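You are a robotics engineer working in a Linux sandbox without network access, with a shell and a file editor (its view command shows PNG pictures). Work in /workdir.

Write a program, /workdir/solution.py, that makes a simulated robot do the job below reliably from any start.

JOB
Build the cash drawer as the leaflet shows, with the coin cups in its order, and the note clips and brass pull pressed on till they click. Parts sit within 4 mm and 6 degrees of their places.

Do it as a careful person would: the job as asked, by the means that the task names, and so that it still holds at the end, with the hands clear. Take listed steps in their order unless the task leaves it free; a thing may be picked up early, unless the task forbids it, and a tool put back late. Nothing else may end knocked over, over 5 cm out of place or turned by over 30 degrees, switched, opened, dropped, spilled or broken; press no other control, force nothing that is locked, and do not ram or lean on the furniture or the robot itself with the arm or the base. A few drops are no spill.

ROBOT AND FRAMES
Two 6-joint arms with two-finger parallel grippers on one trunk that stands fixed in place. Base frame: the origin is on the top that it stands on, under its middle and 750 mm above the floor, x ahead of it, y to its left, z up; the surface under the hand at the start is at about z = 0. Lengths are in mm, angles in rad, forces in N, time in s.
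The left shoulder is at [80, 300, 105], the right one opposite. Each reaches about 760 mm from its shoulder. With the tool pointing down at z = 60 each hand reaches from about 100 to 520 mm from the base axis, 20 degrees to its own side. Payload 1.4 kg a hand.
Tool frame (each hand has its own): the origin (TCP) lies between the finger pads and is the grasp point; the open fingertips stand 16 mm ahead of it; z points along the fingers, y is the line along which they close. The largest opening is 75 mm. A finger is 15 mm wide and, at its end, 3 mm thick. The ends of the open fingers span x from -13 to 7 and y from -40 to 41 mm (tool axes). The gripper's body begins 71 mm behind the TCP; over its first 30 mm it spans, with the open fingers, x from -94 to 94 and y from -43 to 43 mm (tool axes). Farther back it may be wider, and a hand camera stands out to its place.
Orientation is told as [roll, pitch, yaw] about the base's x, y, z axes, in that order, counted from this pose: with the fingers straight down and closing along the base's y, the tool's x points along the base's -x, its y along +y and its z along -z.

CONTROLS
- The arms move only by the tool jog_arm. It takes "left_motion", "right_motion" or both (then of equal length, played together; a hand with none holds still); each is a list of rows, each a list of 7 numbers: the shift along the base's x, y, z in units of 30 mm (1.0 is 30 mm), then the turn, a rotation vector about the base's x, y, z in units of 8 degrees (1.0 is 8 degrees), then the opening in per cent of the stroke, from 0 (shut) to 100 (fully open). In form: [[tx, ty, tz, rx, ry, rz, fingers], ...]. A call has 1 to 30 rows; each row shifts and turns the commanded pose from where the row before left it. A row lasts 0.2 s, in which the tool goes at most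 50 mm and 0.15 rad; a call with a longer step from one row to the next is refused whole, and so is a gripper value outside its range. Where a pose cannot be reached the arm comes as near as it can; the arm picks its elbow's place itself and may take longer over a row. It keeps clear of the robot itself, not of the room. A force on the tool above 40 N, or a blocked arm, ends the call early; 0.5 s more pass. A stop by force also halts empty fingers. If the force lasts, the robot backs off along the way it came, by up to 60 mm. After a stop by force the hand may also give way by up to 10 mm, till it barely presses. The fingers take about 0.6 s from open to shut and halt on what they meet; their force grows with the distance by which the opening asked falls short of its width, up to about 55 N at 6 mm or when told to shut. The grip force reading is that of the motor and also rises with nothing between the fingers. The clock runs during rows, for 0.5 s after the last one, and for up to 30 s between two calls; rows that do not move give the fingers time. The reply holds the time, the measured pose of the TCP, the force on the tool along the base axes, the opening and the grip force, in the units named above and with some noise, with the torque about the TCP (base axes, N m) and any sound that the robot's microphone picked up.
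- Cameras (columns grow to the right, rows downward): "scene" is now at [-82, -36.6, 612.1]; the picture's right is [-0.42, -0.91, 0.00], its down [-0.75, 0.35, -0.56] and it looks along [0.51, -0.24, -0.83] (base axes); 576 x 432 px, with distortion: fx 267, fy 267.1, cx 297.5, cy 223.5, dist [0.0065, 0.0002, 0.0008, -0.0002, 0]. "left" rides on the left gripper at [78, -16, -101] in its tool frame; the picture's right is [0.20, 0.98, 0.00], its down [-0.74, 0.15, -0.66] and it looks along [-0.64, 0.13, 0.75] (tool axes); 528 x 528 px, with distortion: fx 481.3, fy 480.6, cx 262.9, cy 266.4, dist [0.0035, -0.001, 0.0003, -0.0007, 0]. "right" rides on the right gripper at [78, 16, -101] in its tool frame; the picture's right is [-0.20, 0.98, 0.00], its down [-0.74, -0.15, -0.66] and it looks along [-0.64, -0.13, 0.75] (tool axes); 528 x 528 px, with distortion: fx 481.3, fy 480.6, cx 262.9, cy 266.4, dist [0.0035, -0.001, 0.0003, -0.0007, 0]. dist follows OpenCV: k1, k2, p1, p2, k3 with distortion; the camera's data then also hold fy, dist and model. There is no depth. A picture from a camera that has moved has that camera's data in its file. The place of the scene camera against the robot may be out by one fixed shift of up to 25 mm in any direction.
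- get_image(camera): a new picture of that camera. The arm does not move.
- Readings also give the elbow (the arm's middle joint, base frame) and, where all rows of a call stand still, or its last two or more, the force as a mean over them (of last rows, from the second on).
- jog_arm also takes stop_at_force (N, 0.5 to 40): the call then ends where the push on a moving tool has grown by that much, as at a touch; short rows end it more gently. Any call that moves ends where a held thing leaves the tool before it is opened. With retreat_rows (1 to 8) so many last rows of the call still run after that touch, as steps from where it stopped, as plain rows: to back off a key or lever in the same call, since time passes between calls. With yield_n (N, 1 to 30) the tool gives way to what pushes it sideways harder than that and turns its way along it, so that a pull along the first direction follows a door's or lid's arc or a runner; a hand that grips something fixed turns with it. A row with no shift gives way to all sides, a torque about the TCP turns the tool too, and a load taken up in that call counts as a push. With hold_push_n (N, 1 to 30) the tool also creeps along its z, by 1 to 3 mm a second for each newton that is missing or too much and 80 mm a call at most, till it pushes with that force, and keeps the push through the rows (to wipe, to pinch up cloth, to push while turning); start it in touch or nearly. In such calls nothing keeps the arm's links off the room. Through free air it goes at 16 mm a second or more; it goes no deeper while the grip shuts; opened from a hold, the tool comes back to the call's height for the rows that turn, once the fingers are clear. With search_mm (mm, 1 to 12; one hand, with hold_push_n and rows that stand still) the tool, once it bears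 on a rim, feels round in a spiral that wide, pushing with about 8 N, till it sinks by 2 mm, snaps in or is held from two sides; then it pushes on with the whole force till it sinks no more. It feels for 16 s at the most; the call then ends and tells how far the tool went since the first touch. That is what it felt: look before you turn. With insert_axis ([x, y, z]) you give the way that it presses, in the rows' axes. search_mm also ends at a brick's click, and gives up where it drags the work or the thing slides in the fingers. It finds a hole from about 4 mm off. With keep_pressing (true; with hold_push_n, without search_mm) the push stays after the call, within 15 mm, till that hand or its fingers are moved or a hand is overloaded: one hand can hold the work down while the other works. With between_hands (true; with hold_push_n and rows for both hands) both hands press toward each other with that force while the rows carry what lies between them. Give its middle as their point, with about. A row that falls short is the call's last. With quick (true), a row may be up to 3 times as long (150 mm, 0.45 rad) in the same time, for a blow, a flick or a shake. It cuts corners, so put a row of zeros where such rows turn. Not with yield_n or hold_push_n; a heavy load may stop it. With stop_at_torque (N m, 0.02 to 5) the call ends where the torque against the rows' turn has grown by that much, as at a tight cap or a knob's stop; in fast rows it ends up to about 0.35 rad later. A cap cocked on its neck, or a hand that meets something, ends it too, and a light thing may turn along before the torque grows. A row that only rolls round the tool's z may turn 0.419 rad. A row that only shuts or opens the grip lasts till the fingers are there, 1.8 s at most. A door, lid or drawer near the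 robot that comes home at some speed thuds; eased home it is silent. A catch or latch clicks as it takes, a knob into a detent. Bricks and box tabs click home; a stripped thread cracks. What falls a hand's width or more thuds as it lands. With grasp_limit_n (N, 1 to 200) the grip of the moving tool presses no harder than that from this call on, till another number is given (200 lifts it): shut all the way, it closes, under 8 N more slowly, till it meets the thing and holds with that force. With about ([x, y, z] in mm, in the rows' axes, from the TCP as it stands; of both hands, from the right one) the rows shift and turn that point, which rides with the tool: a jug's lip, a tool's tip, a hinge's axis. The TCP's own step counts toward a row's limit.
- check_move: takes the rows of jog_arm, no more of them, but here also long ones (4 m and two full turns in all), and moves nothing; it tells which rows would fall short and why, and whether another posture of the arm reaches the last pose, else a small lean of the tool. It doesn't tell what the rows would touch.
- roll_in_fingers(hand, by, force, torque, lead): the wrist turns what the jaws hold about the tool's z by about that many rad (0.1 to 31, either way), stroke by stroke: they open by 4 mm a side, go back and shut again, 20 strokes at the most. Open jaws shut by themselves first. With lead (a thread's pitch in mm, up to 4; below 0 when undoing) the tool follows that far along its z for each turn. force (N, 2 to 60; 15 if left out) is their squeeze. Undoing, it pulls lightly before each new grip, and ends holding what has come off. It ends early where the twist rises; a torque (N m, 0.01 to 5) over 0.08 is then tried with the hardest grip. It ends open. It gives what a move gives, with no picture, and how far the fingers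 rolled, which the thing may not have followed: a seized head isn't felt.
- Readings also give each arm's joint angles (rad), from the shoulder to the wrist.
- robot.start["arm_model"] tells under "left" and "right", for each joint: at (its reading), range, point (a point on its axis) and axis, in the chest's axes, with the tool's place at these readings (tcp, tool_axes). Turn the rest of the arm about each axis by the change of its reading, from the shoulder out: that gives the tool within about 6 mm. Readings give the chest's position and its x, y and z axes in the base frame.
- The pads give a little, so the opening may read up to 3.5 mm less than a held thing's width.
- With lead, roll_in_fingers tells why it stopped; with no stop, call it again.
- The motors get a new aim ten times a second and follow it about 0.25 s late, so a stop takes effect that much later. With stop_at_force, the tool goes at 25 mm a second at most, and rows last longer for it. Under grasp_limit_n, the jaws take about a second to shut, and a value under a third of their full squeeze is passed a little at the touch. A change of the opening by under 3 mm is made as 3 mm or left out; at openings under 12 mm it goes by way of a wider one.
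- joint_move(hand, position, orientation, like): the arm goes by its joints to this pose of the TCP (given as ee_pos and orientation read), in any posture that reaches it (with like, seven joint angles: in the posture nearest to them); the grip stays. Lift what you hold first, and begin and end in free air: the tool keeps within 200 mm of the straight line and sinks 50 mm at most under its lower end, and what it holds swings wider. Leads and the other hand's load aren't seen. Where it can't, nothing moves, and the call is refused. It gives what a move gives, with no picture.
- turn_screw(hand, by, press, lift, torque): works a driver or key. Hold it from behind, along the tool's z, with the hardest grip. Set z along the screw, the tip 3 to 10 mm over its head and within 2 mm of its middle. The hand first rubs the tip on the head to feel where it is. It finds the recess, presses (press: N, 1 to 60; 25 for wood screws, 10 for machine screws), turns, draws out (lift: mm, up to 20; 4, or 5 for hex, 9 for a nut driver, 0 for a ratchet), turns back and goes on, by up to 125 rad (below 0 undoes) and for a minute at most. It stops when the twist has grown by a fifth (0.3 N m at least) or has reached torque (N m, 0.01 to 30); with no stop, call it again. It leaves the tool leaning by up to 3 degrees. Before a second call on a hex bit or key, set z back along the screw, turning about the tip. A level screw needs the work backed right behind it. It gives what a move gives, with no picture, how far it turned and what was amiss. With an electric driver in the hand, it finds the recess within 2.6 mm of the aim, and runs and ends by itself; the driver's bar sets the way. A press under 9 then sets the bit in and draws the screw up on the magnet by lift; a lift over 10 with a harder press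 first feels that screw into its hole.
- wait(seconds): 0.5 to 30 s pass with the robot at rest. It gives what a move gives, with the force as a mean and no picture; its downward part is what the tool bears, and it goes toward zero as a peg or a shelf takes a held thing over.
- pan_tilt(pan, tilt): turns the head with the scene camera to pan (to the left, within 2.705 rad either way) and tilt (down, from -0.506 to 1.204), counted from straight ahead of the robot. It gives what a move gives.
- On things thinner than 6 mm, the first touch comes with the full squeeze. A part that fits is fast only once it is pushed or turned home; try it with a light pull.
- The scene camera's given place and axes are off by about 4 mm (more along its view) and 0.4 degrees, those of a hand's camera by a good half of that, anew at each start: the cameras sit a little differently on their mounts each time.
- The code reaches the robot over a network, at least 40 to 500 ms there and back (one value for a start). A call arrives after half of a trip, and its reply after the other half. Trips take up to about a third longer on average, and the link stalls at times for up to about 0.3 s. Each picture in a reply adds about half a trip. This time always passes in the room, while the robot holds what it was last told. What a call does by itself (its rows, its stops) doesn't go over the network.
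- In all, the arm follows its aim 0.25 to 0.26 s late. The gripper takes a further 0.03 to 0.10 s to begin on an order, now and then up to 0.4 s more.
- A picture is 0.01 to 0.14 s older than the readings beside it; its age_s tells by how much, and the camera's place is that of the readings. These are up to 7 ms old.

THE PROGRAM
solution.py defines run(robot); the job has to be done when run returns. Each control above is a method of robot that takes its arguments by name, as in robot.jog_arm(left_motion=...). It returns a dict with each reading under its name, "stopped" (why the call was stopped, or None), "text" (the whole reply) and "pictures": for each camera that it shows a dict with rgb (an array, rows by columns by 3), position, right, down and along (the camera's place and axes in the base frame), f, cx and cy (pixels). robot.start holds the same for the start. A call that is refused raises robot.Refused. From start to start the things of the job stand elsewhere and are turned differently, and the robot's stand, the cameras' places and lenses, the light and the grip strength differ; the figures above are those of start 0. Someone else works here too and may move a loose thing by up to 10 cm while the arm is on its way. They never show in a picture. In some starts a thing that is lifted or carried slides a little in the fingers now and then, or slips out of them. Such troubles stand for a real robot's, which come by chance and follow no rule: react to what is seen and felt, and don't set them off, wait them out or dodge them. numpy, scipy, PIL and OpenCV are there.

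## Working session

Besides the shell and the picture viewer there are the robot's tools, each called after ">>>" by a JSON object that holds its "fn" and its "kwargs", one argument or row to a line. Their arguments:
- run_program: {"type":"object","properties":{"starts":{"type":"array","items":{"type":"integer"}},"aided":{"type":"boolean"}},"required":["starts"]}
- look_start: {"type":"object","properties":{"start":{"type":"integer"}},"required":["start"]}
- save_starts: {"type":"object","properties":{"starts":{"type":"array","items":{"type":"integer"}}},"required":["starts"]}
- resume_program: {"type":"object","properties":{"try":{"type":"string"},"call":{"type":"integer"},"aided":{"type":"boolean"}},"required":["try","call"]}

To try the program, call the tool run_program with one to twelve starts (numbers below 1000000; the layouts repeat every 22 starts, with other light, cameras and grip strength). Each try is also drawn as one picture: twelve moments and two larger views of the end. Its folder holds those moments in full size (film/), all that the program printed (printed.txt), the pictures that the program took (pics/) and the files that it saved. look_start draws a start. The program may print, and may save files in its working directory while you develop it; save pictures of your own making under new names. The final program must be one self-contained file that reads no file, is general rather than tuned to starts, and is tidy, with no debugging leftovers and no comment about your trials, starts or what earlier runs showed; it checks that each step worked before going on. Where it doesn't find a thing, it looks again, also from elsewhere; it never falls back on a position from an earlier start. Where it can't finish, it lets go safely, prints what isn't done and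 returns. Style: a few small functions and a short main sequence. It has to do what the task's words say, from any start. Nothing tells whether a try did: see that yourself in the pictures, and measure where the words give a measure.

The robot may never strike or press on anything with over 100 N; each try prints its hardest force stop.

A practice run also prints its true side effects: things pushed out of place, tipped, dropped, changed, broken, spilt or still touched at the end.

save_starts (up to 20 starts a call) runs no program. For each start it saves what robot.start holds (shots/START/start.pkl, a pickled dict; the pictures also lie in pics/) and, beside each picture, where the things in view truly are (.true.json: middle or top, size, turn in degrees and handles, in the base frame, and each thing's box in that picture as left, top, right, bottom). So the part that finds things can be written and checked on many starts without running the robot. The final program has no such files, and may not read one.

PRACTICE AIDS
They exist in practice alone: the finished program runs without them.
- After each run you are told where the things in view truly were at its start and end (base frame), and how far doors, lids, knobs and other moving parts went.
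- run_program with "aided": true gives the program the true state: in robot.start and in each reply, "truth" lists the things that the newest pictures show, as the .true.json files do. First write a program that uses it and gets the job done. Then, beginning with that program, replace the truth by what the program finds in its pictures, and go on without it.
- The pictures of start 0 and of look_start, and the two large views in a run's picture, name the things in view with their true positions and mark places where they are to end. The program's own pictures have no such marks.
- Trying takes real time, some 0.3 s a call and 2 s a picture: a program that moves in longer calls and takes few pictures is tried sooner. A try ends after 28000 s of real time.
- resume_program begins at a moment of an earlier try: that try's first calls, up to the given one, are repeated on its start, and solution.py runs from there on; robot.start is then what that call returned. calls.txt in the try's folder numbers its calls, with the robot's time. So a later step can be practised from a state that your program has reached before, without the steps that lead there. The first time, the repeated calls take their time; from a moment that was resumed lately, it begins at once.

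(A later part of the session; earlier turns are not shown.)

```bash
cd /workdir; cat src/f_finding.py
```

```text
# ---------------------------------------------------------------- finding things

# Brightness, red against blue and purple against green, beside the table's: mean and scatter.
COLOURS = {'table': ([-0.1, 0, 0], [0.3, 0.05, 0.03]), 'wood': ([-0.45, 0.22, -0.02], [0.45, 0.16, 0.06]),
           'white': ([-0.17, -0.2, 0.01], [0.25, 0.06, 0.04]), 'black': ([-1.1, -0.21, 0.04], [0.42, 0.1, 0.04]),
           'red': ([-0.95, 0.65, 0.5], [0.35, 0.2, 0.17]), 'yellow': ([-0.65, 0.88, -0.46], [0.3, 0.2, 0.09]),
           'green': ([-0.9, -0.3, -0.53], [0.35, 0.14, 0.18]), 'blue': ([-0.85, -0.9, 0.07], [0.35, 0.27, 0.07]),
           'brass': ([-0.4, 0.62, -0.27], [0.4, 0.25, 0.07]), 'pale': ([0.15, -0.11, 0], [0.2, 0.04, 0.03])}
ALIKE = {'white': ['black', 'pale'], 'black': ['white'], 'yellow': ['brass'], 'brass': ['yellow', 'red']}


def on_table(world, points, margin=0):
    """Whether points are over this job's part of the table."""
    x, y, _ = np.moveaxis(apply(inv(world.jig.pose), points), -1, 0)
    back = np.select([y > 400 - margin, y > 60 - margin, y > margin - 120], [70, 155, 230], 175)
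    return (x > margin - 400) & (x < back - margin) & (np.abs(y) < 560 - margin)


def colour_shares(world, view):
    """For each colour, how likely each pixel is to be of it."""
    if 'shares' not in view.maps:
        bare = view.open.copy()
        for node, shape in world.things():
            view.paint(bare, shape, node.pose, 0)
        pixels = np.argwhere(bare[::4, ::4])[:, ::-1] * 4
        u, v = pixels[on_table(world, view.on_level(pixels, 0), 15)].T
        if len(u) > 600:
            world.table_colours[view.camera] = np.median(view.colour[v, u], 0)
        colour = cv2.GaussianBlur(view.colour, (0, 0), 0.7) - world.table_colours.get(view.camera, np.median(view.colour, (0, 1)))
        odds = np.array([(1 + (((colour - mean) / scatter) ** 2).sum(-1) / 4) ** -4 / np.prod(scatter)
                         for mean, scatter in np.array(list(COLOURS.values()), np.float32)])
        view.maps['shares'] = dict(zip(COLOURS, odds / odds.sum(0)))
    return view.maps['shares']


def likeness(world, view, part):
    """For each pixel, from -1 to 1, how much it looks like the part and not like something known."""
    shares, others = colour_shares(world, view), np.zeros_like(view.open)
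    for node, shape in world.things(part):
        if part.colour == 'white' or node in world.parts and node.colour != 'wood':
            view.paint(others, shape, node.pose, 1)
    like = 2 * shares[part.colour] + sum(shares[name] for name in ALIKE.get(part.colour, ())) - 1
    return np.where(cv2.dilate(others, np.ones((5, 5))), like * (like < 0) / 4, like) * view.open


def blobs(world, view, part, point, scatter):
    """The middles of patches of the part's colour and size, on or over the table; the clearest and nearest to a point first."""
    size = np.median(np.ptp(part.kind.lumps[0], axis=0)) * view.focal[0] / norm(point - view.camera.pose[:3, 3])
    like = np.maximum(likeness(world, view, part), 0)
    patch = cv2.GaussianBlur(like, (0, 0), size / 3) - cv2.GaussianBlur(like, (0, 0), size)
    pixels = np.argwhere((patch > 0.04) & (patch == cv2.dilate(patch, np.ones((int(size) + 3,) * 2))))[:, ::-1]
    pixels = pixels[on_table(world, view.on_level(pixels, 10)) | on_table(world, view.on_level(pixels, 60), 15)]
    away = norm(view.on_level(pixels, point[2]) - point)
    return pixels[np.argsort(-patch[pixels[:, 1], pixels[:, 0]] / (1 + (away / scatter) ** 2))]


def overlap(view, like, part, T, reach):
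    """The best score of the part's silhouette, in square mm, and the pose that has it, within a reach in mm of a pose."""
    middle = apply(T, [part.shape.middle])
    scale = view.focal[0] / norm(middle[0] - view.camera.pose[:3, 3])
    inside = view.paint(np.zeros_like(view.open), part.kind.painted, T, 1)
    u, v, width, height = cv2.boundingRect(inside)
    if not width:
        return 0, T
    slide, rim, step = int(reach * scale), int(4 * scale) + 2, 1 + (scale > 1.2)
    inside = np.pad(inside[v:v + height, u:u + width], rim)
    around = cv2.dilate(inside, np.ones((2 * rim + 1,) * 2)) - inside
    window = cv2.getRectSubPix(np.pad(like, 1), np.add(inside.shape[::-1], 2 * slide), (u + width / 2 + 0.5, v + height / 2 + 0.5))
    window, inside, around = (image[::step, ::step].astype(np.float32) for image in (window, inside, around))
    scores = cv2.matchTemplate(window, inside, cv2.TM_CCORR) - cv2.matchTemplate(np.maximum(window, 0), around, cv2.TM_CCORR) / 2
    _, best, _, corner = cv2.minMaxLoc(scores)
    moved = view.on_level(view.project(middle) + np.multiply(corner, step) - slide, middle[0, 2])
    return best * (step / scale) ** 2, pose(*(moved - middle)[0]) @ T


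def guesses(view, like, part, rest, pixels):
    """Scores and poses, the best first, in which the part would cover patches of its colour."""
    found, reach = [], part.shape.radius / 3
    for pixel, yaw, lump in itertools.product(pixels, np.arange(0, 360, max(5, 480 / part.shape.radius)), part.kind.lumps):
        anchor = apply(pose(yaw=yaw) @ rest, [(lump.min(0) + lump.max(0)) / 2])
        T = pose(*(view.on_level(pixel[None], anchor[0, 2]) - anchor)[0], yaw=yaw) @ rest
        found.append(overlap(view, like, part, T, reach))
    return sorted((guess for guess in found if guess[0] > 40), key=lambda guess: -guess[0])


def spanning(view, part, rest, pixels):
    """Poses in which a part with a lump at each end would reach from one patch to another."""
    anchors = apply(rest, [(lump.min(0) + lump.max(0)) / 2 for lump in part.kind.lumps])
    for pair in itertools.permutations(pixels, 2) if len(anchors) == 2 else ():
        ends = view.on_level(np.array(pair), anchors[:, 2:])
        due, span = (complex(*(points[1] - points[0])[:2]) for points in (anchors, ends))
        if abs(abs(span) - abs(due)) < 16:
            yield pose(*ends.mean(0), yaw=np.angle(span / due, deg=True)) @ pose(*-anchors.mean(0)) @ rest


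def apart(part, T, other):
    return norm(apply(T - other, part.shape.corners)).mean()


def distinct(part, poses, least, count):
    """The first few poses that are at least so far apart."""
    kept = []
    for T in poses:
        if len(kept) < count and all(apart(part, T, other) > least for other in kept):
            kept.append(T)
    return kept


def try_pose(view, body, T, doubt, riders=()):
    """What would come of laying a body at a pose and fitting it, with what rides on it, to a picture."""
    kalman = body.kalman
    saved = kalman.x.copy(), kalman.cov.copy(), body.base, body.parent, body.known
    body.lay(T, doubt)
    share, weight = overall(fit(view, [body, *riders], 0))
    trial = SimpleNamespace(start=T, doubt=doubt, pose=body.pose, share=share, weight=weight, score=(share - 0.35) * weight)
    kalman.x, kalman.cov, body.base, body.parent, body.known = saved
    return trial


def colour_found(world, view, part, T):
    """How likely each pixel is to be of the part's colour, where it should show if it has a pose."""
    inside = view.paint(np.zeros_like(view.open), part.kind.painted, T, 1)
    pixels = np.argwhere((inside * view.open)[::2, ::2])[:, ::-1] * 2
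    placed = [(part.kind.painted, T)] + [(shape, node.pose) for node, shape in world.things(part)]
    u, v = pixels[view.cast([(shape, inv(view.camera.pose) @ T) for shape, T in placed], pixels)[2] == 0].T
    return colour_shares(world, view)[part.colour][v, u]


def looks_right(world, view, part, T):
    """Whether the part has its colour where it should show. Wood is too like the table to tell."""
    found = [1] if part.colour == 'wood' else colour_found(world, view, part, T)
    return np.sum(found) > 0.3 * len(found)


def floor_under(world, point):
    """What a thing at a point would rest on, as a pose: the case's bottom, the rack's or the table."""
    for body, top in (world.case, 8), (world.rack, 6):
        if body.shape.gap(apply(inv(body.pose), [[*point[:2], 3]]))[0] < 0:
            return pose(z=top)
    return pose()


def lay_flat(world, part):
    """If the part is all but at rest on its floor, takes it to be so."""
    to_floor = inv(floor_under(world, part.middle))
    for rest in part.kind.rests:
        T = to_floor @ part.pose @ inv(rest)
        if abs(T[2, 3]) < 5 and T[2, 2] > 0.996:
            for k, sigma in (2, 0.3), (3, 0.004), (4, 0.004):
                T = to_floor @ part.pose @ inv(rest)
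                world.kalman.observe((adjoint(rest) @ part.jacobian())[k], [-T[2, 3], -T[2, 1], T[2, 0]][k - 2], sigma)
            return


def clash(world, part, T):
    """A penalty for a pose at which the part would reach into the table or into other things."""
    points = apply(pose(z=3) @ T, part.kind.painted.skin(6))
    others = [body for body in world.bodies if body.sure and body is not part or body is world.leaflet]
    inside = sum((body.shape.gap(apply(inv(body.pose), points)) < -1.5).sum() for body in others)
    return min(inside, 20) + 3 * max(0, -4 - apply(T, part.shape.corners)[:, 2].min())


def is_taken(world, part, T):
    """Whether another part of the same kind is known to have this pose."""
    return any(other.sure and other.kind is part.kind and apart(part, T, other.pose) < 15 for other in world.parts if other is not part)


def weigh_poses(world, view, part, point, earlier):
    """Trials of the ways in which a part might lie near a point, the best first."""
    like, pixels = likeness(world, view, part), blobs(world, view, part, point, 80)[:4]
    rests = [floor_under(world, point) @ rest for rest in part.kind.rests] + part.kind.propped
    found = [guesses(view, like, part, rest, pixels[:2]) for rest in rests]
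    least = 0.5 * max([score for options in found for score, _ in options], default=0)
    poses = [*earlier, *(T for rest in rests for T in spanning(view, part, rest, pixels))]
    for options in found:
        poses += distinct(part, [T for score, T in options if score > least], 9, 4)
    tilt = min(6, 400 / part.shape.radius)
    trials = [try_pose(view, part, T, [4, 4, 6, tilt, tilt, 6]) for T in poses]
    best = distinct(part, [trial.pose for trial in sorted(trials, key=lambda trial: -trial.score)], 9, 3)
    trials += [try_pose(view, part, T @ turn, [3, 3, 3, tilt, tilt, 3]) for T in best for turn in (pose(), pose(yaw=180))]
    for trial in trials:
        trial.score += overlap(view, like, part, trial.pose, 0)[0] / 0.9 / part.shape.radius
        trial.score += 6 * (trial.pose[2, 2] > 0.98) - clash(world, part, trial.pose)
    return sorted((trial for trial in trials if not is_taken(world, part, trial.pose)), key=lambda trial: -trial.score)


def sees(world, view, part):
    """Corrects the camera, then the part's pose; true if the part is where it was thought to be."""
    world.orient(view, part)
    for slack in 1, 2, 0:
        share, weight = fit(view, [part], 0.5)[part]
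        if share >= 0.5 and weight > 8:
            return True
        part.doubt(spread(slack * np.array([3, 3, 2, 1, 1, 2]), pose(*part.shape.middle)))
    return False


def look_at(world, part, point, eyes, poses=()):
    """A picture of the part's surroundings from a new side; given a board's likely poses, a close one of the marks on its face."""
    distance, facing = 190 + part.shape.radius * 0.8, np.zeros(3)
    if poses and part in world.boards:
        distance, facing = 200, poses[0][:3, np.ptp(part.shape.corners, axis=0).argmin()]
    view = world.look(world.arms, point, distance, [part], eyes, facing=facing)
    eyes.append(view.camera.pose[:3, 3])
    return view


def confirm(world, part):
    """Whether the part still lies where it is thought to, and the same way round."""
    eyes = []
    for _ in range(2):
        before, view = part.middle, look_at(world, part, part.middle, eyes)
        if sees(world, view, part) and looks_right(world, view, part, part.pose) and norm(part.middle - before) < 15:
            same, turned = (try_pose(view, part, part.pose @ pose(yaw=yaw), [2, 2, 1, 1, 1, 1]) for yaw in (0, 180))
            if same.share > (0.62 if part.colour == 'wood' else 0.45):
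                return turned.score < same.score * 1.1 and not is_taken(world, part, part.pose)
    return False


def examine(world, part, point, earlier):
    """Looks near a point from several sides, till one way for the part to lie there clearly leads."""
    eyes, votes, misses = [], [], 0
    while len(votes) < 5 and misses < 2:
        view = look_at(world, part, point, eyes, earlier)
        world.orient(view, part)
        trials = likely_poses(world, view, part, point, earlier)
        if not trials:
            misses += 1
            continue
        best = trials[0]
        rival = max([trial.score for trial in trials if apart(part, trial.pose, best.pose) > 10], default=0)
        votes.append((best.pose, min(best.score - rival + 3, 25)))
        lead = sum(margin if apart(part, T, best.pose) < 12 else -margin / 2 for T, margin in votes)
        if lead > (20 if part.kind is CUP else 26) - 5 * max(0, len(votes) - 2):
            part.lay(best.start, best.doubt)
            fit(view, [part], 0)
            lay_flat(world, part)
            return True
        point, earlier = apply(best.pose, [part.shape.middle])[0], distinct(part, [trial.pose for trial in trials], 10, 3)
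    return False


def likely_poses(world, view, part, point, earlier=()):
    """As weigh_poses, but nothing unless the best of them is convincing."""
    trials = [trial for trial in weigh_poses(world, view, part, point, earlier) if trial.share > 0.52 and trial.weight > 12 and trial.score > 0]
    trials = [trial for trial in trials if part not in world.boards or on_table(world, trial.pose[:3, 3])]
    return trials if trials and looks_right(world, view, part, trials[0].pose) else []


def frozen(world, view):
    """Two copies of a view that stay valid when its camera moves on: the whole, and one without the edges of known things."""
    view = copy.copy(view)
    view.camera = SimpleNamespace(pose=view.camera.pose, kalman=world.kalman, jacobian=lambda: 0)
    view.scene = [(body, body.shape) for body in world.bodies]
    known, stray = view.outline([body for body in world.bodies if body.known]), copy.copy(view)
    lines = np.rint(np.stack([known.pixels - known.along, known.pixels + known.along], 1)).astype(np.int32)
    stray.open, stray.maps = cv2.polylines(view.open.copy(), list(lines), False, 0, 2), {}
    return view, stray


def fallen_poses(views, board, point, roll):
    """The poses of a board, near a point and a roll about its length, that best lay its long edges on those of some pictures."""
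    size = np.ptp(board.shape.corners, axis=0)
    half, lengthwise = np.sort(size)[[2, 0, 1]] / 2, pose(yaw=90 * (size[0] < size[1]))
    x, y = (board.pose @ lengthwise)[:2, 0]
    points, runs, _ = Shape([box(*np.outer(half, [-1, 1]).ravel())]).edge_pieces(30)

    def poses(samples):
        turns = Rotation.from_euler('xyz', [roll, 0, np.degrees(np.arctan2(y, x))] + samples[:, 3:] * [10, 11, 25], degrees=True)
        heights = np.abs(samples[:, 2]) * 28 + np.abs(turns.as_matrix()[:, 2]) @ half - 3
        return from_twist(np.c_[point[:2] + samples[:, :2] * 50, heights, turns.as_rotvec()])

    def score(samples, blur):
        T, total = poses(samples), -samples ** 2 @ [0.1, 0.1, 0.1, 0.5, 0.1, 0.1]
        for view in views:
            eye = (inv(poses(np.zeros((1, 6)))[0]) @ view.camera.pose)[:3, 3]
            shows = (np.isclose(np.abs(points), half) & (points * (eye - points) > 0)).any(1) & (norm(runs) > 10)
            outline = Outline(points=points[shows], runs=runs[shows], weight=np.ones(shows.sum()))
            total += view.edge_score(outline, inv(view.camera.pose) @ T, blur)
        return total
    best = poses(anneal(score, 6, (10, 10, 10, 6, 6, 4, 4, 2, 2), 150000, 300)[None])[0]
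    return [best @ pose(roll=over, yaw=around) @ inv(lengthwise) for over in (0, 180) for around in (0, 180)]


def try_board(world, views, board, T):
    """What would come of fitting a board to several pictures. It is unlikely to have turned end for end."""
    kalman, half = world.kalman, np.ptp(board.shape.corners, axis=0) / 2
    saved, ahead = (kalman.x.copy(), kalman.cov.copy(), board.base, board.parent), board.pose[:3, half.argmax()]
    for _ in range(2):
        board.put(T, spread(np.r_[4, 4, 4, 250 / np.sqrt(half @ half - half ** 2)]))
        share, weight = overall({view: fit(view, [board], 0)[board] for view in views})
        T = board.pose
    score = (share - 0.5) * weight - clash(world, board, T) + 3 * len(views) * (T[:3, half.argmax()] @ ahead)
    trial = SimpleNamespace(pose=T, cov=kalman.cov[board.slots, board.slots], share=share, weight=weight, score=score)
    kalman.x, kalman.cov, board.base, board.parent = saved
    return trial


def examine_board(world, board, point, poses):
    """As examine, for a board, which may have come down across other things and is known by its edges alone."""
    eyes, views = [], []
    while len(views) < 6:
        view = look_at(world, board, point, eyes)
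        world.orient(view, board)
        views.append(frozen(world, view))
        if len(views) < 2:
            continue
        whole, stray = zip(*views)
        poses = poses + [T for roll in range(0, 180, 30) for T in fallen_poses(stray, board, point, roll)]
        best, *others = sorted((try_board(world, whole, board, T) for T in distinct(board, poses, 4, 30)), key=lambda trial: -trial.score)
        rival = max(trial.score for trial in others if apart(board, trial.pose, best.pose) > 8)
        clear = best.weight > 100 and best.share > 0.8 - 0.02 * len(views) and best.score - rival > 24 - 4 * len(views)
        if len(views) > 2 and clear and on_table(world, best.pose[:3, 3]):
            board.put(best.pose, best.cov * 4)
            lay_flat(world, board)
            return True
        poses = [best.pose]
        if best.score > 8 * len(views):
            point = best.pose[:3, 3]
        elif len(views) > 3:
            break
    return False


def leads(world, part, last):
    """Points at which a part might be, each with the way to look for it there and the poses that it might have.

    First comes where it was last, then what the head sees, then what the hands see all over the table.
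    """
    centre, is_board = np.array([220, 0, 15]), part in world.boards
    for T in last:
        centre = np.minimum(apply(T, [part.shape.middle])[0], [np.inf, np.inf, 45])
        yield examine_board if is_board else examine, centre, last
    if not is_board:
        view = world.look_from_above()
        yield from ((examine, point, last) for point in view.on_level(blobs(world, view, part, centre, 300)[:3], 15))
    grid = np.array([[x, y, 15] for x in (330, 170, 450, 30) for y in range(-640, 561, 160)])
    grid = sorted(grid[on_table(world, grid)], key=lambda point: norm(point - centre))
    for point in grid:
        try:
            view = world.look(world.arms, point, 300)
        except Trouble:
            continue
        world.orient(view)
        for trial in likely_poses(world, view, part, point)[:1]:
            yield examine, apply(trial.pose, [part.shape.middle])[0], [trial.pose]
    yield from ((examine_board, point, last) for point in grid[:8 * is_board])


def find(world, part):
    """Searches the table for a part."""
    last = [part.pose] * (part.known or part in world.boards)
    part.known = part.sure = False
    for search, point, poses in leads(world, part, last):
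        with suppress(Trouble):
            if search(world, part, point, poses):
                part.known = part.sure = True
                part.failed *= any(apart(part, T, part.pose) < 10 for T in last)
                return
    raise Lost('it is nowhere to be seen')


def locate(world, part):
    """Makes sure of a part's place. After failed grasps it is not enough that it seems to be where it was."""
    part.sure = False
    part.sure = part.known and len(part.failed) < (1 if part in world.boards else 2) and confirm(world, part)
    if not part.sure:
        find(world, part)


def has_moved(world, view, part):
    """Whether the place of a part is in view but lacks its colour."""
    found = [] if part.colour == 'wood' else colour_found(world, view, part, part.pose)
    return len(found) > 12 and np.mean(found) < 0.15


def spot_fixed(world, body, anchors, doubt, riders=()):
    """Finds a big fixed thing with the head, trying from each of some poses."""
    for pan in 0, -0.45, 0.45:
        view = world.look_from_above(pan)
        best = max((try_pose(view, body, T, doubt, riders) for T in anchors), key=lambda trial: trial.score)
        if best.share > 0.5 and best.weight > 40:
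            body.lay(best.pose, doubt)
            return fit(view, [body, *riders], 0)
    raise Trouble(f'the {body.name} is not to be seen')


def find_station(world):
    """Finds the jig with the case, and beside it the rack, the holder and the leaflet."""
    world.case.put(pose(), spread([0.3, 0.3, 0.01, 0, 0, 0.05]), world.jig)
    world.rack.put(pose(21, -345), spread([3, 3, 0.01, 0, 0, 0.5]), world.jig)
    world.holder.put(pose(127, 315), spread([3, 3, 0.01, 0, 0, 0.5]), world.jig)
    for part, seat in zip(world.boards, (pose(28, 0, 32), pose(-14, 0, 23), *(pose(x, 0, 29, yaw=-90) for x in (-52, -90)), pose(80, 0, 41))):
        part.put(seat, spread([2, 2, 0.3, 1, 1, 0.5]), world.rack)
    for part, seat in zip(world.clips + [world.pull], (pose(0, 0, 50), pose(0, 50, 50), pose(0, -50, 50), pose(-50, -107, 30))):
        part.put(seat, spread([1, 1, 1.5, 1, 1, 2]), world.holder)
    riders = [world.case, world.rack, world.holder, *world.boards]
    support = spot_fixed(world, world.jig, [pose(330, y) for y in range(-320, 161, 60)], [40, 40, 0.01, 0, 0, 3], riders)
    for body in [world.jig, *riders, *world.clips, world.pull]:
        body.known, body.sure = True, body in (world.jig, *riders[:3]) or support.get(body, [0])[0] > 0.6
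    spot_fixed(world, world.leaflet, [world.jig.pose @ pose(185, y) for y in range(-340, -130, 40)], [15, 20, 0.01, 0, 0, 5])


def read_leaflet(world):
    """Gives each cup its place in the leaflet's view from above, and puts the outer ones first in line."""
    eyes, colours = [], [cup.colour for cup in world.cups]
    for _ in range(5):
        view = look_at(world, world.leaflet, apply(world.leaflet.pose @ LEAFLET_FACE, [[-20, -99, 45]])[0], eyes)
        world.leaflet.doubt(spread([3, 3, 1, 1, 1, 1]))
        if not sees(world, view, world.leaflet):
            continue
        shares, readings = colour_shares(world, view), []
        for dy, dz in itertools.product(range(-6, 7, 2), repeat=2):
            patches = [box(0, 0, -3, 3, -4, 4) + [0, -99 + 0.288 * y + dy, 27 + dz] for y in CUP_ROW]
            pixels = view.project(apply(world.leaflet.pose @ LEAFLET_FACE, patches))
            match = np.array([view.lookup(shares[colour] * view.open, pixels).mean(1) for colour in colours]).T
            order = linear_sum_assignment(-match)[1]
            readings.append((np.sqrt(match[range(6), order]).mean(), list(order)))
        clearness, order = max(readings)
        if clearness > 0.7:
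            for k, y in zip(order, CUP_ROW):
                world.cups[k].goal = pose(-74.5, y, 8)
            return world.cups.sort(key=lambda cup: -abs(cup.goal[1, 3]))
    raise Trouble('the leaflet cannot be read')
```

```bash
cd /workdir; cat src/a_geometry.py src/b_parts.py
```

```text
"""Builds the cash drawer of the leaflet with two arms.

Every thing is a solid model whose edges are matched to the camera pictures. One Kalman filter
holds the places of all things, the cameras and the errors of the arms. Lengths are in mm.
"""
import copy
import itertools
import re
from contextlib import suppress
from functools import lru_cache
from types import SimpleNamespace

import cv2
import numpy as np
from scipy.optimize import linear_sum_assignment
from scipy.spatial import ConvexHull
from scipy.spatial.transform import Rotation


class Trouble(Exception):
    """A step did not work."""


class Lost(Trouble):
    """A part is nowhere to be seen."""


class Stopped(Trouble):
    """The robot ended a move early."""


# ---------------------------------------------------------------- poses and solids

def pose(x=0, y=0, z=0, roll=0, pitch=0, yaw=0):
    """A 4x4 pose from a place and angles in degrees."""
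    T = np.eye(4)
    T[:3, :3] = Rotation.from_euler('xyz', [roll, pitch, yaw], degrees=True).as_matrix()
    T[:3, 3] = x, y, z
    return T


def from_twist(twist):
    """Poses from shifts and rotation vectors."""
    twist = np.array(twist, float)
    T = np.broadcast_to(np.eye(4), twist.shape[:-1] + (4, 4)).copy()
    T[..., :3, :3] = Rotation.from_rotvec(twist[..., 3:]).as_matrix()
    T[..., :3, 3] = twist[..., :3]
    return T


def to_twist(T):
    return np.r_[T[:3, 3], Rotation.from_matrix(T[:3, :3]).as_rotvec()]


def inv(T):
    return np.linalg.inv(T)


def turn_between(T, other):
    """The angle between two poses, in degrees."""
    return np.degrees(norm(to_twist(inv(T) @ other)[3:]))


def apply(T, points):
    return np.asarray(points, float) @ np.swapaxes(T[..., :3, :3], -1, -2) + T[..., None, :3, 3]


def skew(v):
    return np.cross(np.eye(3), v)


def adjoint(T):
    R = T[:3, :3]
    return np.block([[R, skew(T[:3, 3]) @ R], [np.zeros((3, 3)), R]])


def norm(v):
    return np.linalg.norm(v, axis=-1)


def box(x0, x1, y0, y1, z0, z1):
    return np.array(list(itertools.product((x0, x1), (y0, y1), (z0, z1))), float)


def rod(a, b, radius, sides=8):
    a, b = np.array(a, float), np.array(b, float)
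    u, v = np.linalg.svd([b - a])[2][1:]
    turn = np.arange(sides)[:, None] * 2 * np.pi / sides
    ring = radius * (u * np.cos(turn) + v * np.sin(turn))
    return np.r_[a + ring, b + ring]


def mirrored(*solids):
    return [np.array(solid) * [1, side, 1] for solid in solids for side in (1, -1)]


class Shape:
    """A union of convex solids, with flat marks drawn on it."""

    def __init__(self, solids, marks=()):
        self.solids = [np.array(corners, float) for corners in solids]
        self.planes, edges = [], []
        for corners in self.solids:
            planes = ConvexHull(corners).equations
            planes = planes[np.unique(planes.round(3) + 0.0, axis=0, return_index=True)[1]]
            on = (np.abs(corners @ planes[:, :3].T + planes[:, 3]) < 0.02).astype(int)
            self.planes.append(planes)
            edges += list(corners[np.argwhere(np.triu(on @ on.T, 1) >= 2)])
        self.solid_edges = len(edges)
        for mark in marks:
            edges += list(np.stack([mark, np.roll(mark, 1, axis=0)], axis=1))
        self.edges = np.array(edges, float)
        self.corners = np.vstack(self.solids)
        self.middle = (self.corners.min(0) + self.corners.max(0)) / 2
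        self.radius = norm(self.corners - self.middle).max()
        self.skins = {}

    def edge_pieces(self, step):
        """Middles and half-lengths of pieces of the edges, and the edge that each is on."""
        start, run = self.edges[:, 0], self.edges[:, 1] - self.edges[:, 0]
        count = np.maximum(1, np.round(norm(run) / step)).astype(int)
        edge = np.repeat(np.arange(len(count)), count)
        share = (np.concatenate([np.arange(n) for n in count]) + 0.5) / count[edge]
        return start[edge] + run[edge] * share[:, None], (run / count[:, None])[edge] / 2, edge

    def gap(self, points, far=30.0):
        """Distance of points from the shape, negative inside it and at most `far`."""
        gaps = np.full(points.shape[:-1], far)
        near = (np.abs(points - self.middle) < np.ptp(self.corners, axis=0) / 2 + far).all(-1)
        if near.any():
            gaps[near] = np.min([(planes[:, :3] @ points[near].T + planes[:, 3:]).max(0) for planes in self.planes], 0)
        return np.minimum(gaps, far)

    def skin(self, step):
        """Points all over the surface, about a step apart."""
        if step not in self.skins:
            points = [self.corners]
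            for corners in self.solids:
                for a, b, c in corners[ConvexHull(corners).simplices]:
                    n = int(max(norm([a - b, b - c, c - a])) / step * 1.5) + 1
                    i, j = np.nonzero(np.add.outer(np.arange(n + 1), np.arange(n + 1)) <= n)
                    points.append(a + np.outer(i / n, b - a) + np.outer(j / n, c - a))
            points = np.vstack(points)
            self.skins[step] = points[np.unique(np.floor(points / step), axis=0, return_index=True)[1]]
        return self.skins[step]


# ---------------------------------------------------------------- the things of the job
# In each thing's own frame x points to the drawer's back, y to its left and z up.

def case_shape():
    def tail(z, x, neck, wide):
        return [[-103.5, 141 + s * neck, z] for s in (1, -1)] + [[x, 141 + s * wide, z] for s in (1, -1)]
    return Shape([box(-103.5, 111.5, -140, 140, 0, 8)] + mirrored(
        box(-103.5, 111.5, 140, 147, 0, 60), box(-103.5, -45.8, 135, 140, 8, 60),
        box(-39.2, 86.65, 135, 140, 8, 60), box(99.35, 111.5, 135, 140, 8, 60),
        tail(0, -111.5, 4, 6) + tail(56, -111.5, 4, 6), tail(56, -111.5, 4, 6) + tail(60, -108.4, 2.4, 4.4)))


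def rack_shape():
    teeth = (-112, -94), (-86, -56), (-48, -18), (-10, 21), (35, 70), (90, 112.5)
    return Shape([box(-112, 112.5, -94, 94, 0, 6)] + mirrored(*(box(*tooth, 71, 85, 6, 16.8) for tooth in teeth)))


def back_shape():
    holes = [box(-3.15, 3.15, y - 3.15, y + 3.15, 26, 26)[[0, 2, 6, 4]] for y in (-92, 0, 92)]
    return Shape([box(-2.1, 6, -139, 139, -26, 26), box(-6, -2.1, -42.7, 42.7, -26, 26)]
                 + mirrored(box(-6, -2.1, 49.3, 139, -26, 26)), holes)


def slab(axis, half, *outline):
    """A prism from an outline in the upright plane along x (axis 0) or y (axis 1)."""
    return [[(u, v, z), (v, u, z)][axis] for u, z in outline for v in (half, -half)]


def rail_shape():
    middle = slab(1, 3, (-42.5, -0.5), (42.5, -0.5), (42.5, 14), (41, 17), (-41, 17), (-42.5, 14))
    return Shape([box(-3, 3, -139, 139, -17, -0.5), middle]
                 + mirrored(slab(1, 3, (49.5, -0.5), (139, -0.5), (139, 17), (51, 17), (49.5, 14))))


def divider_shape():
    return Shape([slab(0, 3, (-96.5, -5.7), (-39.55, -5.7), (-39.55, -20), (-41.05, -23), (-96.5, -23)),
                  slab(0, 3, (96.5, -5.7), (-32.45, -5.7), (-32.45, -20), (-30.95, -23), (96.5, -23)),
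                  box(-96.5, 96.5, -3, 3, -5.7, 11), slab(0, 3, (-28, 11), (96.5, 11), (96.5, 23), (-12, 23))])


def front_shape():
    sockets = [box(9, 9, y - 4.5, y + 4.5, -35, 19)[[0, 1, 3, 2]] for y in (-141, 141)]
    keyhole = rod([-9, 0, 0], [-10, 0, 0], 9, 12)[:12]
    return Shape([box(-9, 9, -158, 158, -35, 30)] + mirrored(box(-9, 9, 25.7, 158, 30, 35)), sockets + [keyhole])


def cup_shape():
    def ring(a, b, cut, z):
        half = np.array([[a, b - cut, z], [a - cut, b, z], [cut - a, b, z], [-a, b - cut, z]])
        return np.r_[half, half * [-1, -1, 1]]
    rings = [ring(28, 21, 3, 30), ring(26, 19, 2, 30), ring(26.7, 19, 3, 0), ring(24.7, 17, 2, 0)]
    walls = [np.vstack([r[[i - 1, i]] for r in rings]) for i in range(8)]
    return Shape(walls + [np.r_[rings[3], ring(24.7, 17, 2, 2)], box(25, 28, -14.2, 14.2, 30, 54)])


def clip_shape():
    head = np.r_[box(-6.5, 6.5, -12, 12, 1.5, 17.1), box(-5.6, 5.6, -12.9, 12.9, 1.5, 17.1), box(-5.6, 5.6, -12, 12, 0.6, 18)]
    peg = np.r_[box(-2.9, 2.9, -2.9, 2.9, -7.3, 0.6), box(-1.5, 1.5, -1.5, 1.5, -10.4, -10.4)[::2]]
    wire = [-6.5, 9.1, 8.2], [-21.1, 9.1, 7.3], [-81.7, 9.1, -46.1]
    return Shape([head, peg, rod([-81.7, -12.8, -46.1], [-81.7, 12.8, -46.1], 3.9, 12)]
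                 + mirrored(rod(*wire[:2], 0.8, 4), rod(*wire[1:], 0.8, 4)))


def pull_shape():
    return Shape([box(-11.6, 11.6, -25, 25, 0, 2.2), box(9.2, 11.6, -25, 25, -16.3, 0),
                  box(-11.6, -9.2, -25, 25, -14.1, 0), box(-24, -9.2, -25, 25, -16.3, -14.1)])


def leaflet_shape():
    cells = [box(0, 0, y, y + 102, z, z + 89) for y in (-204, -102, 0, 102) for z in (96, 185)]
    cells += [box(0, 0, y, y + 204, 7, 96) for y in (-204, 0)]
    return Shape([apply(LEAFLET_FACE, box(0, 2, -213.5, 213.5, 0, 304))], [apply(LEAFLET_FACE, c[[0, 1, 3, 2]]) for c in cells])


@lru_cache(maxsize=None)
def finger_shape(opening, grow=0.0):
    def section(z, x0, x1, inner, outer):
        return [[x, opening / 2 + y, z] for x in (x0 - grow, x1 + grow) for y in (inner - grow / 4, outer + grow)]
    cuts = [section(15.5 + grow, -5, 5.6, 0, 2.6), section(-14.5, -26, 6, 0, 7.2),
            section(-36, -50, 6.2, 1.2, 16), section(-51, -95, 6.3, 2, 21.5), section(-70, -95, 6.3, 2, 24)]
    slider = box(-95, 10, -opening / 2 - 25, opening / 2 + 25, -80, -65)
    return Shape(mirrored(*(a + b for a, b in zip(cuts, cuts[1:]))) + [slider])


def grasps(place, width, tilts, shifts=(0,), back=0, cost=0.0, uses=('pick', 'take', 'fit'), squeeze=200):
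    """Grasps that close along the y of `place` and come down its z, tilted about y, shifted along x and drawn back.

    uses: whether they serve to pick the part up, to take it from the other hand and to fit it; squeeze: the most force, in N.
    """
    return [SimpleNamespace(pose=place @ pose(shift, pitch=tilt) @ pose(z=back, yaw=flip) @ TOOL_DOWN, width=width,
                            cost=cost + abs(shift) / 30, uses=uses, squeeze=squeeze)
            for tilt in tilts for shift in shifts for flip in (0, 180)]


def side_grasps(places, width, depth, shifts=(0,), cost=0.0, squeeze=200):
    """Grasps for a part that has fallen over, with the fingertips going `depth` past each place."""
    backs = {tilt: 15.5 + (5.6 * abs(np.sin(np.radians(tilt))) - depth) / np.cos(np.radians(tilt)) for tilt in range(-30, 31, 15)}
    return [grasp for place in places for tilt, back in backs.items()
            for grasp in grasps(place, width, [tilt], shifts, back, cost, ['pick'], squeeze)]


def flat_grasps(place, width, depth, shifts):
    """Grasps on both edges of a fallen board: deep ones where it lies hollow, else shallow or askew."""
    sides = both_sides(place)
    askew = [side @ pose(z=-width / 120 * abs(roll), roll=roll) for side in sides for roll in (17, -17)]
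    return (side_grasps(sides, width, depth + 7, shifts) + side_grasps(sides, width, depth, shifts, 3)
            + side_grasps(askew, width, depth, shifts, 12))


def passing_grasps(place, width, shifts):
    """Grasps on a board's faces that leave its middle free for the other hand."""
    return grasps(place, width, range(-40, 41, 20), shifts, cost=2, uses=('pick', 'take'))


def face_grasps(place, width, shifts):
    """Grasps on a board's faces near its middle, and shallow ones for when something stands close by."""
    return grasps(place, width, LEANS, shifts) + grasps(place @ pose(z=13), width, (-16, 0, 16), cost=12)


def both_sides(place):
    return [place @ side for side in ON_SIDES]


class Kind:
    """A sort of thing.

    rests: the ways it can lie on the table, the upright one first; propped: ways it may lie on something.
    entry: the height over its place at which it first meets the drawer; slack: the x at which it has most room there, and farther in.
    lumps: the solids that bear its colour, if not all; stride: how far apart to feel for its way in.
    """

    def __init__(self, shape, weight=0.0, holds=(), rests=(), entry=0, propped=(), lumps=(), slack=(0, 0), stride=2.1, clicks=False):
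        self.shape, self.weight, self.grasps = shape, weight, holds
        for number, grasp in enumerate(holds):
            grasp.number = number
        self.entry, self.slack, self.stride, self.clicks = entry, slack, stride, clicks
        self.rests, self.propped = [pose(z=-apply(rest, shape.corners)[:, 2].min()) @ rest for rest in rests], list(propped)
        self.lumps = [shape.solids[k] for k in lumps] or [shape.corners]
        self.topples = np.ptp(shape.corners, axis=0).min() < 8
        self.painted = Shape([shape.solids[k] for k in lumps] or shape.solids)


TOOL_DOWN = pose(pitch=180)
LEAFLET_FACE = pose(pitch=32.3)
LEANS = range(-24, 25, 8)
UPRIGHT, ON_SIDES, ON_ENDS = [pose()], [pose(roll=90), pose(roll=-90)], [pose(pitch=90), pose(pitch=-90)]
JIG = Kind(Shape([box(112.8, 127.8, -69.5, 69.5, 0, 11.5), box(-119.5, -104.5, -69.5, 69.5, 0, 5.4)]
                 + mirrored(box(-68.3, 68.3, 148.1, 163.1, 0, 11.5))))
CASE = Kind(case_shape())
RACK = Kind(rack_shape())
HOLDER = Kind(Shape([box(-7, 7, -70, 70, 0, 51), box(-58, -42, -134.5, -79.5, 0, 30)]))
LEAFLET = Kind(leaflet_shape())
BACK = Kind(back_shape(), 1.1,
            face_grasps(pose(z=12, yaw=90), 12, (-20, 0, 20)) + passing_grasps(pose(z=12, yaw=90), 12, (-62, 62))
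            + flat_grasps(pose(yaw=90), 52, 4, (-70, -25, 25, 70)), UPRIGHT + ON_ENDS, 52)
RAIL = Kind(rail_shape(), 0.35,
            face_grasps(pose(z=6, yaw=90), 6, (-20, 0, 20)) + passing_grasps(pose(z=6, yaw=90), 6, (-68, 68))
            + flat_grasps(pose(yaw=90), 34, 2.3, (-75, -25, 25, 75)), UPRIGHT + ON_ENDS, 52)
DIVIDER = Kind(divider_shape(), 0.3,
               face_grasps(pose(-16, z=10), 6, (0, 8)) + passing_grasps(pose(z=12), 6, (35, 65)) + passing_grasps(pose(z=2), 6, [-65])
               + flat_grasps(pose(), 46, 2.3, (0, 30, 60)) + flat_grasps(pose(z=-6), 34, 2.3, [-60]),
               UPRIGHT + ON_SIDES, 52, slack=(0.5, 2.5))
FRONT = Kind(front_shape(), 2.7,
             face_grasps(pose(z=16, yaw=90), 18, (-15, 0, 15)) + passing_grasps(pose(z=16, yaw=90), 18, (-45, 45))
             + flat_grasps(pose(z=-2.5, yaw=90), 65, 6, (-15, 15)), UPRIGHT + ON_ENDS, 54, slack=(-1.3, -0.6), stride=0.9)
CUP = Kind(cup_shape(), 0.15,
           grasps(pose(26.5, z=52, yaw=90), 3, LEANS) + grasps(pose(26.5, z=52, yaw=90), 3, (-48, -36, 36, 48), cost=2, uses=['pick'])
           + grasps(pose(z=26), 43, range(-45, 46, 15), cost=4, uses=['pick'], squeeze=20)
           + side_grasps(both_sides(pose(z=12, pitch=90)), 55, 0, squeeze=20)
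           + side_grasps([pose(z=12, pitch=pitch) for pitch in (90, 180, -90)], 40, 2, squeeze=20),
           UPRIGHT + ON_SIDES + ON_ENDS + [pose(pitch=204)], 68, slack=(0.3, -0.6))
CLIP = Kind(clip_shape(), 0.15,
            grasps(pose(z=19), 25.6, range(-40, 33, 8)) + side_grasps(both_sides(pose(-81.7, 0, -46.1, pitch=-41)), 7.8, 7)
            + side_grasps([pose(-81.7, 0, -46.1, pitch=-25.7)], 25.6, 2)
            + side_grasps([pose(-81.7, 0, -46.1, pitch=-219)], 25.6, 2, (0, 3.5)),
            [pose(pitch=25.7)] + ON_SIDES + [pose(pitch=219)], 10.4, [pose(z=50)], lumps=(0, 2), slack=(1.2, 1.2), clicks=True)
PULL = Kind(pull_shape(), 0.4,
            grasps(pose(z=5, yaw=90), 23.2, range(-40, 41, 8), (-12, 0, 12)) + grasps(pose(-5, z=4), 50, LEANS, cost=2)
            + side_grasps([pose(-8, z=-5, pitch=180), pose(z=-3, pitch=-90)], 50, 6) + side_grasps(both_sides(pose(z=-3, pitch=90)), 23.2, -16),
            UPRIGHT + ON_ENDS[:1] + [pose(pitch=180), pose(pitch=-53)] + ON_SIDES, 21.3, [pose(z=32)], clicks=True)

HAND = Shape([box(-95, 12, -44, 44, -101, -71), rod([-44, 0, -101], [-44, 0, -190], 40), box(68, 104, -34, 34, -128, -92),
              box(-10, 68, -24, 24, -145, -105)])
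DRAWER = Shape([box(-140, 128, -165, 165, 0, 76)])
STAND = Shape([rod([0, 0, 0], [0, 0, 25], 55), rod([0, 0, 0], [-135, 0, 560], 30)] + mirrored(box(22, 98, 196, 404, 0, 45)))
BENCHES = Shape([box(158, 600, 62, 1200, 70, 101), box(240, 600, 62, 1200, 0, 190),
                 box(100, 155, 420, 1200, 0, 44), box(62, 155, 390, 1200, 0, 18)])
```

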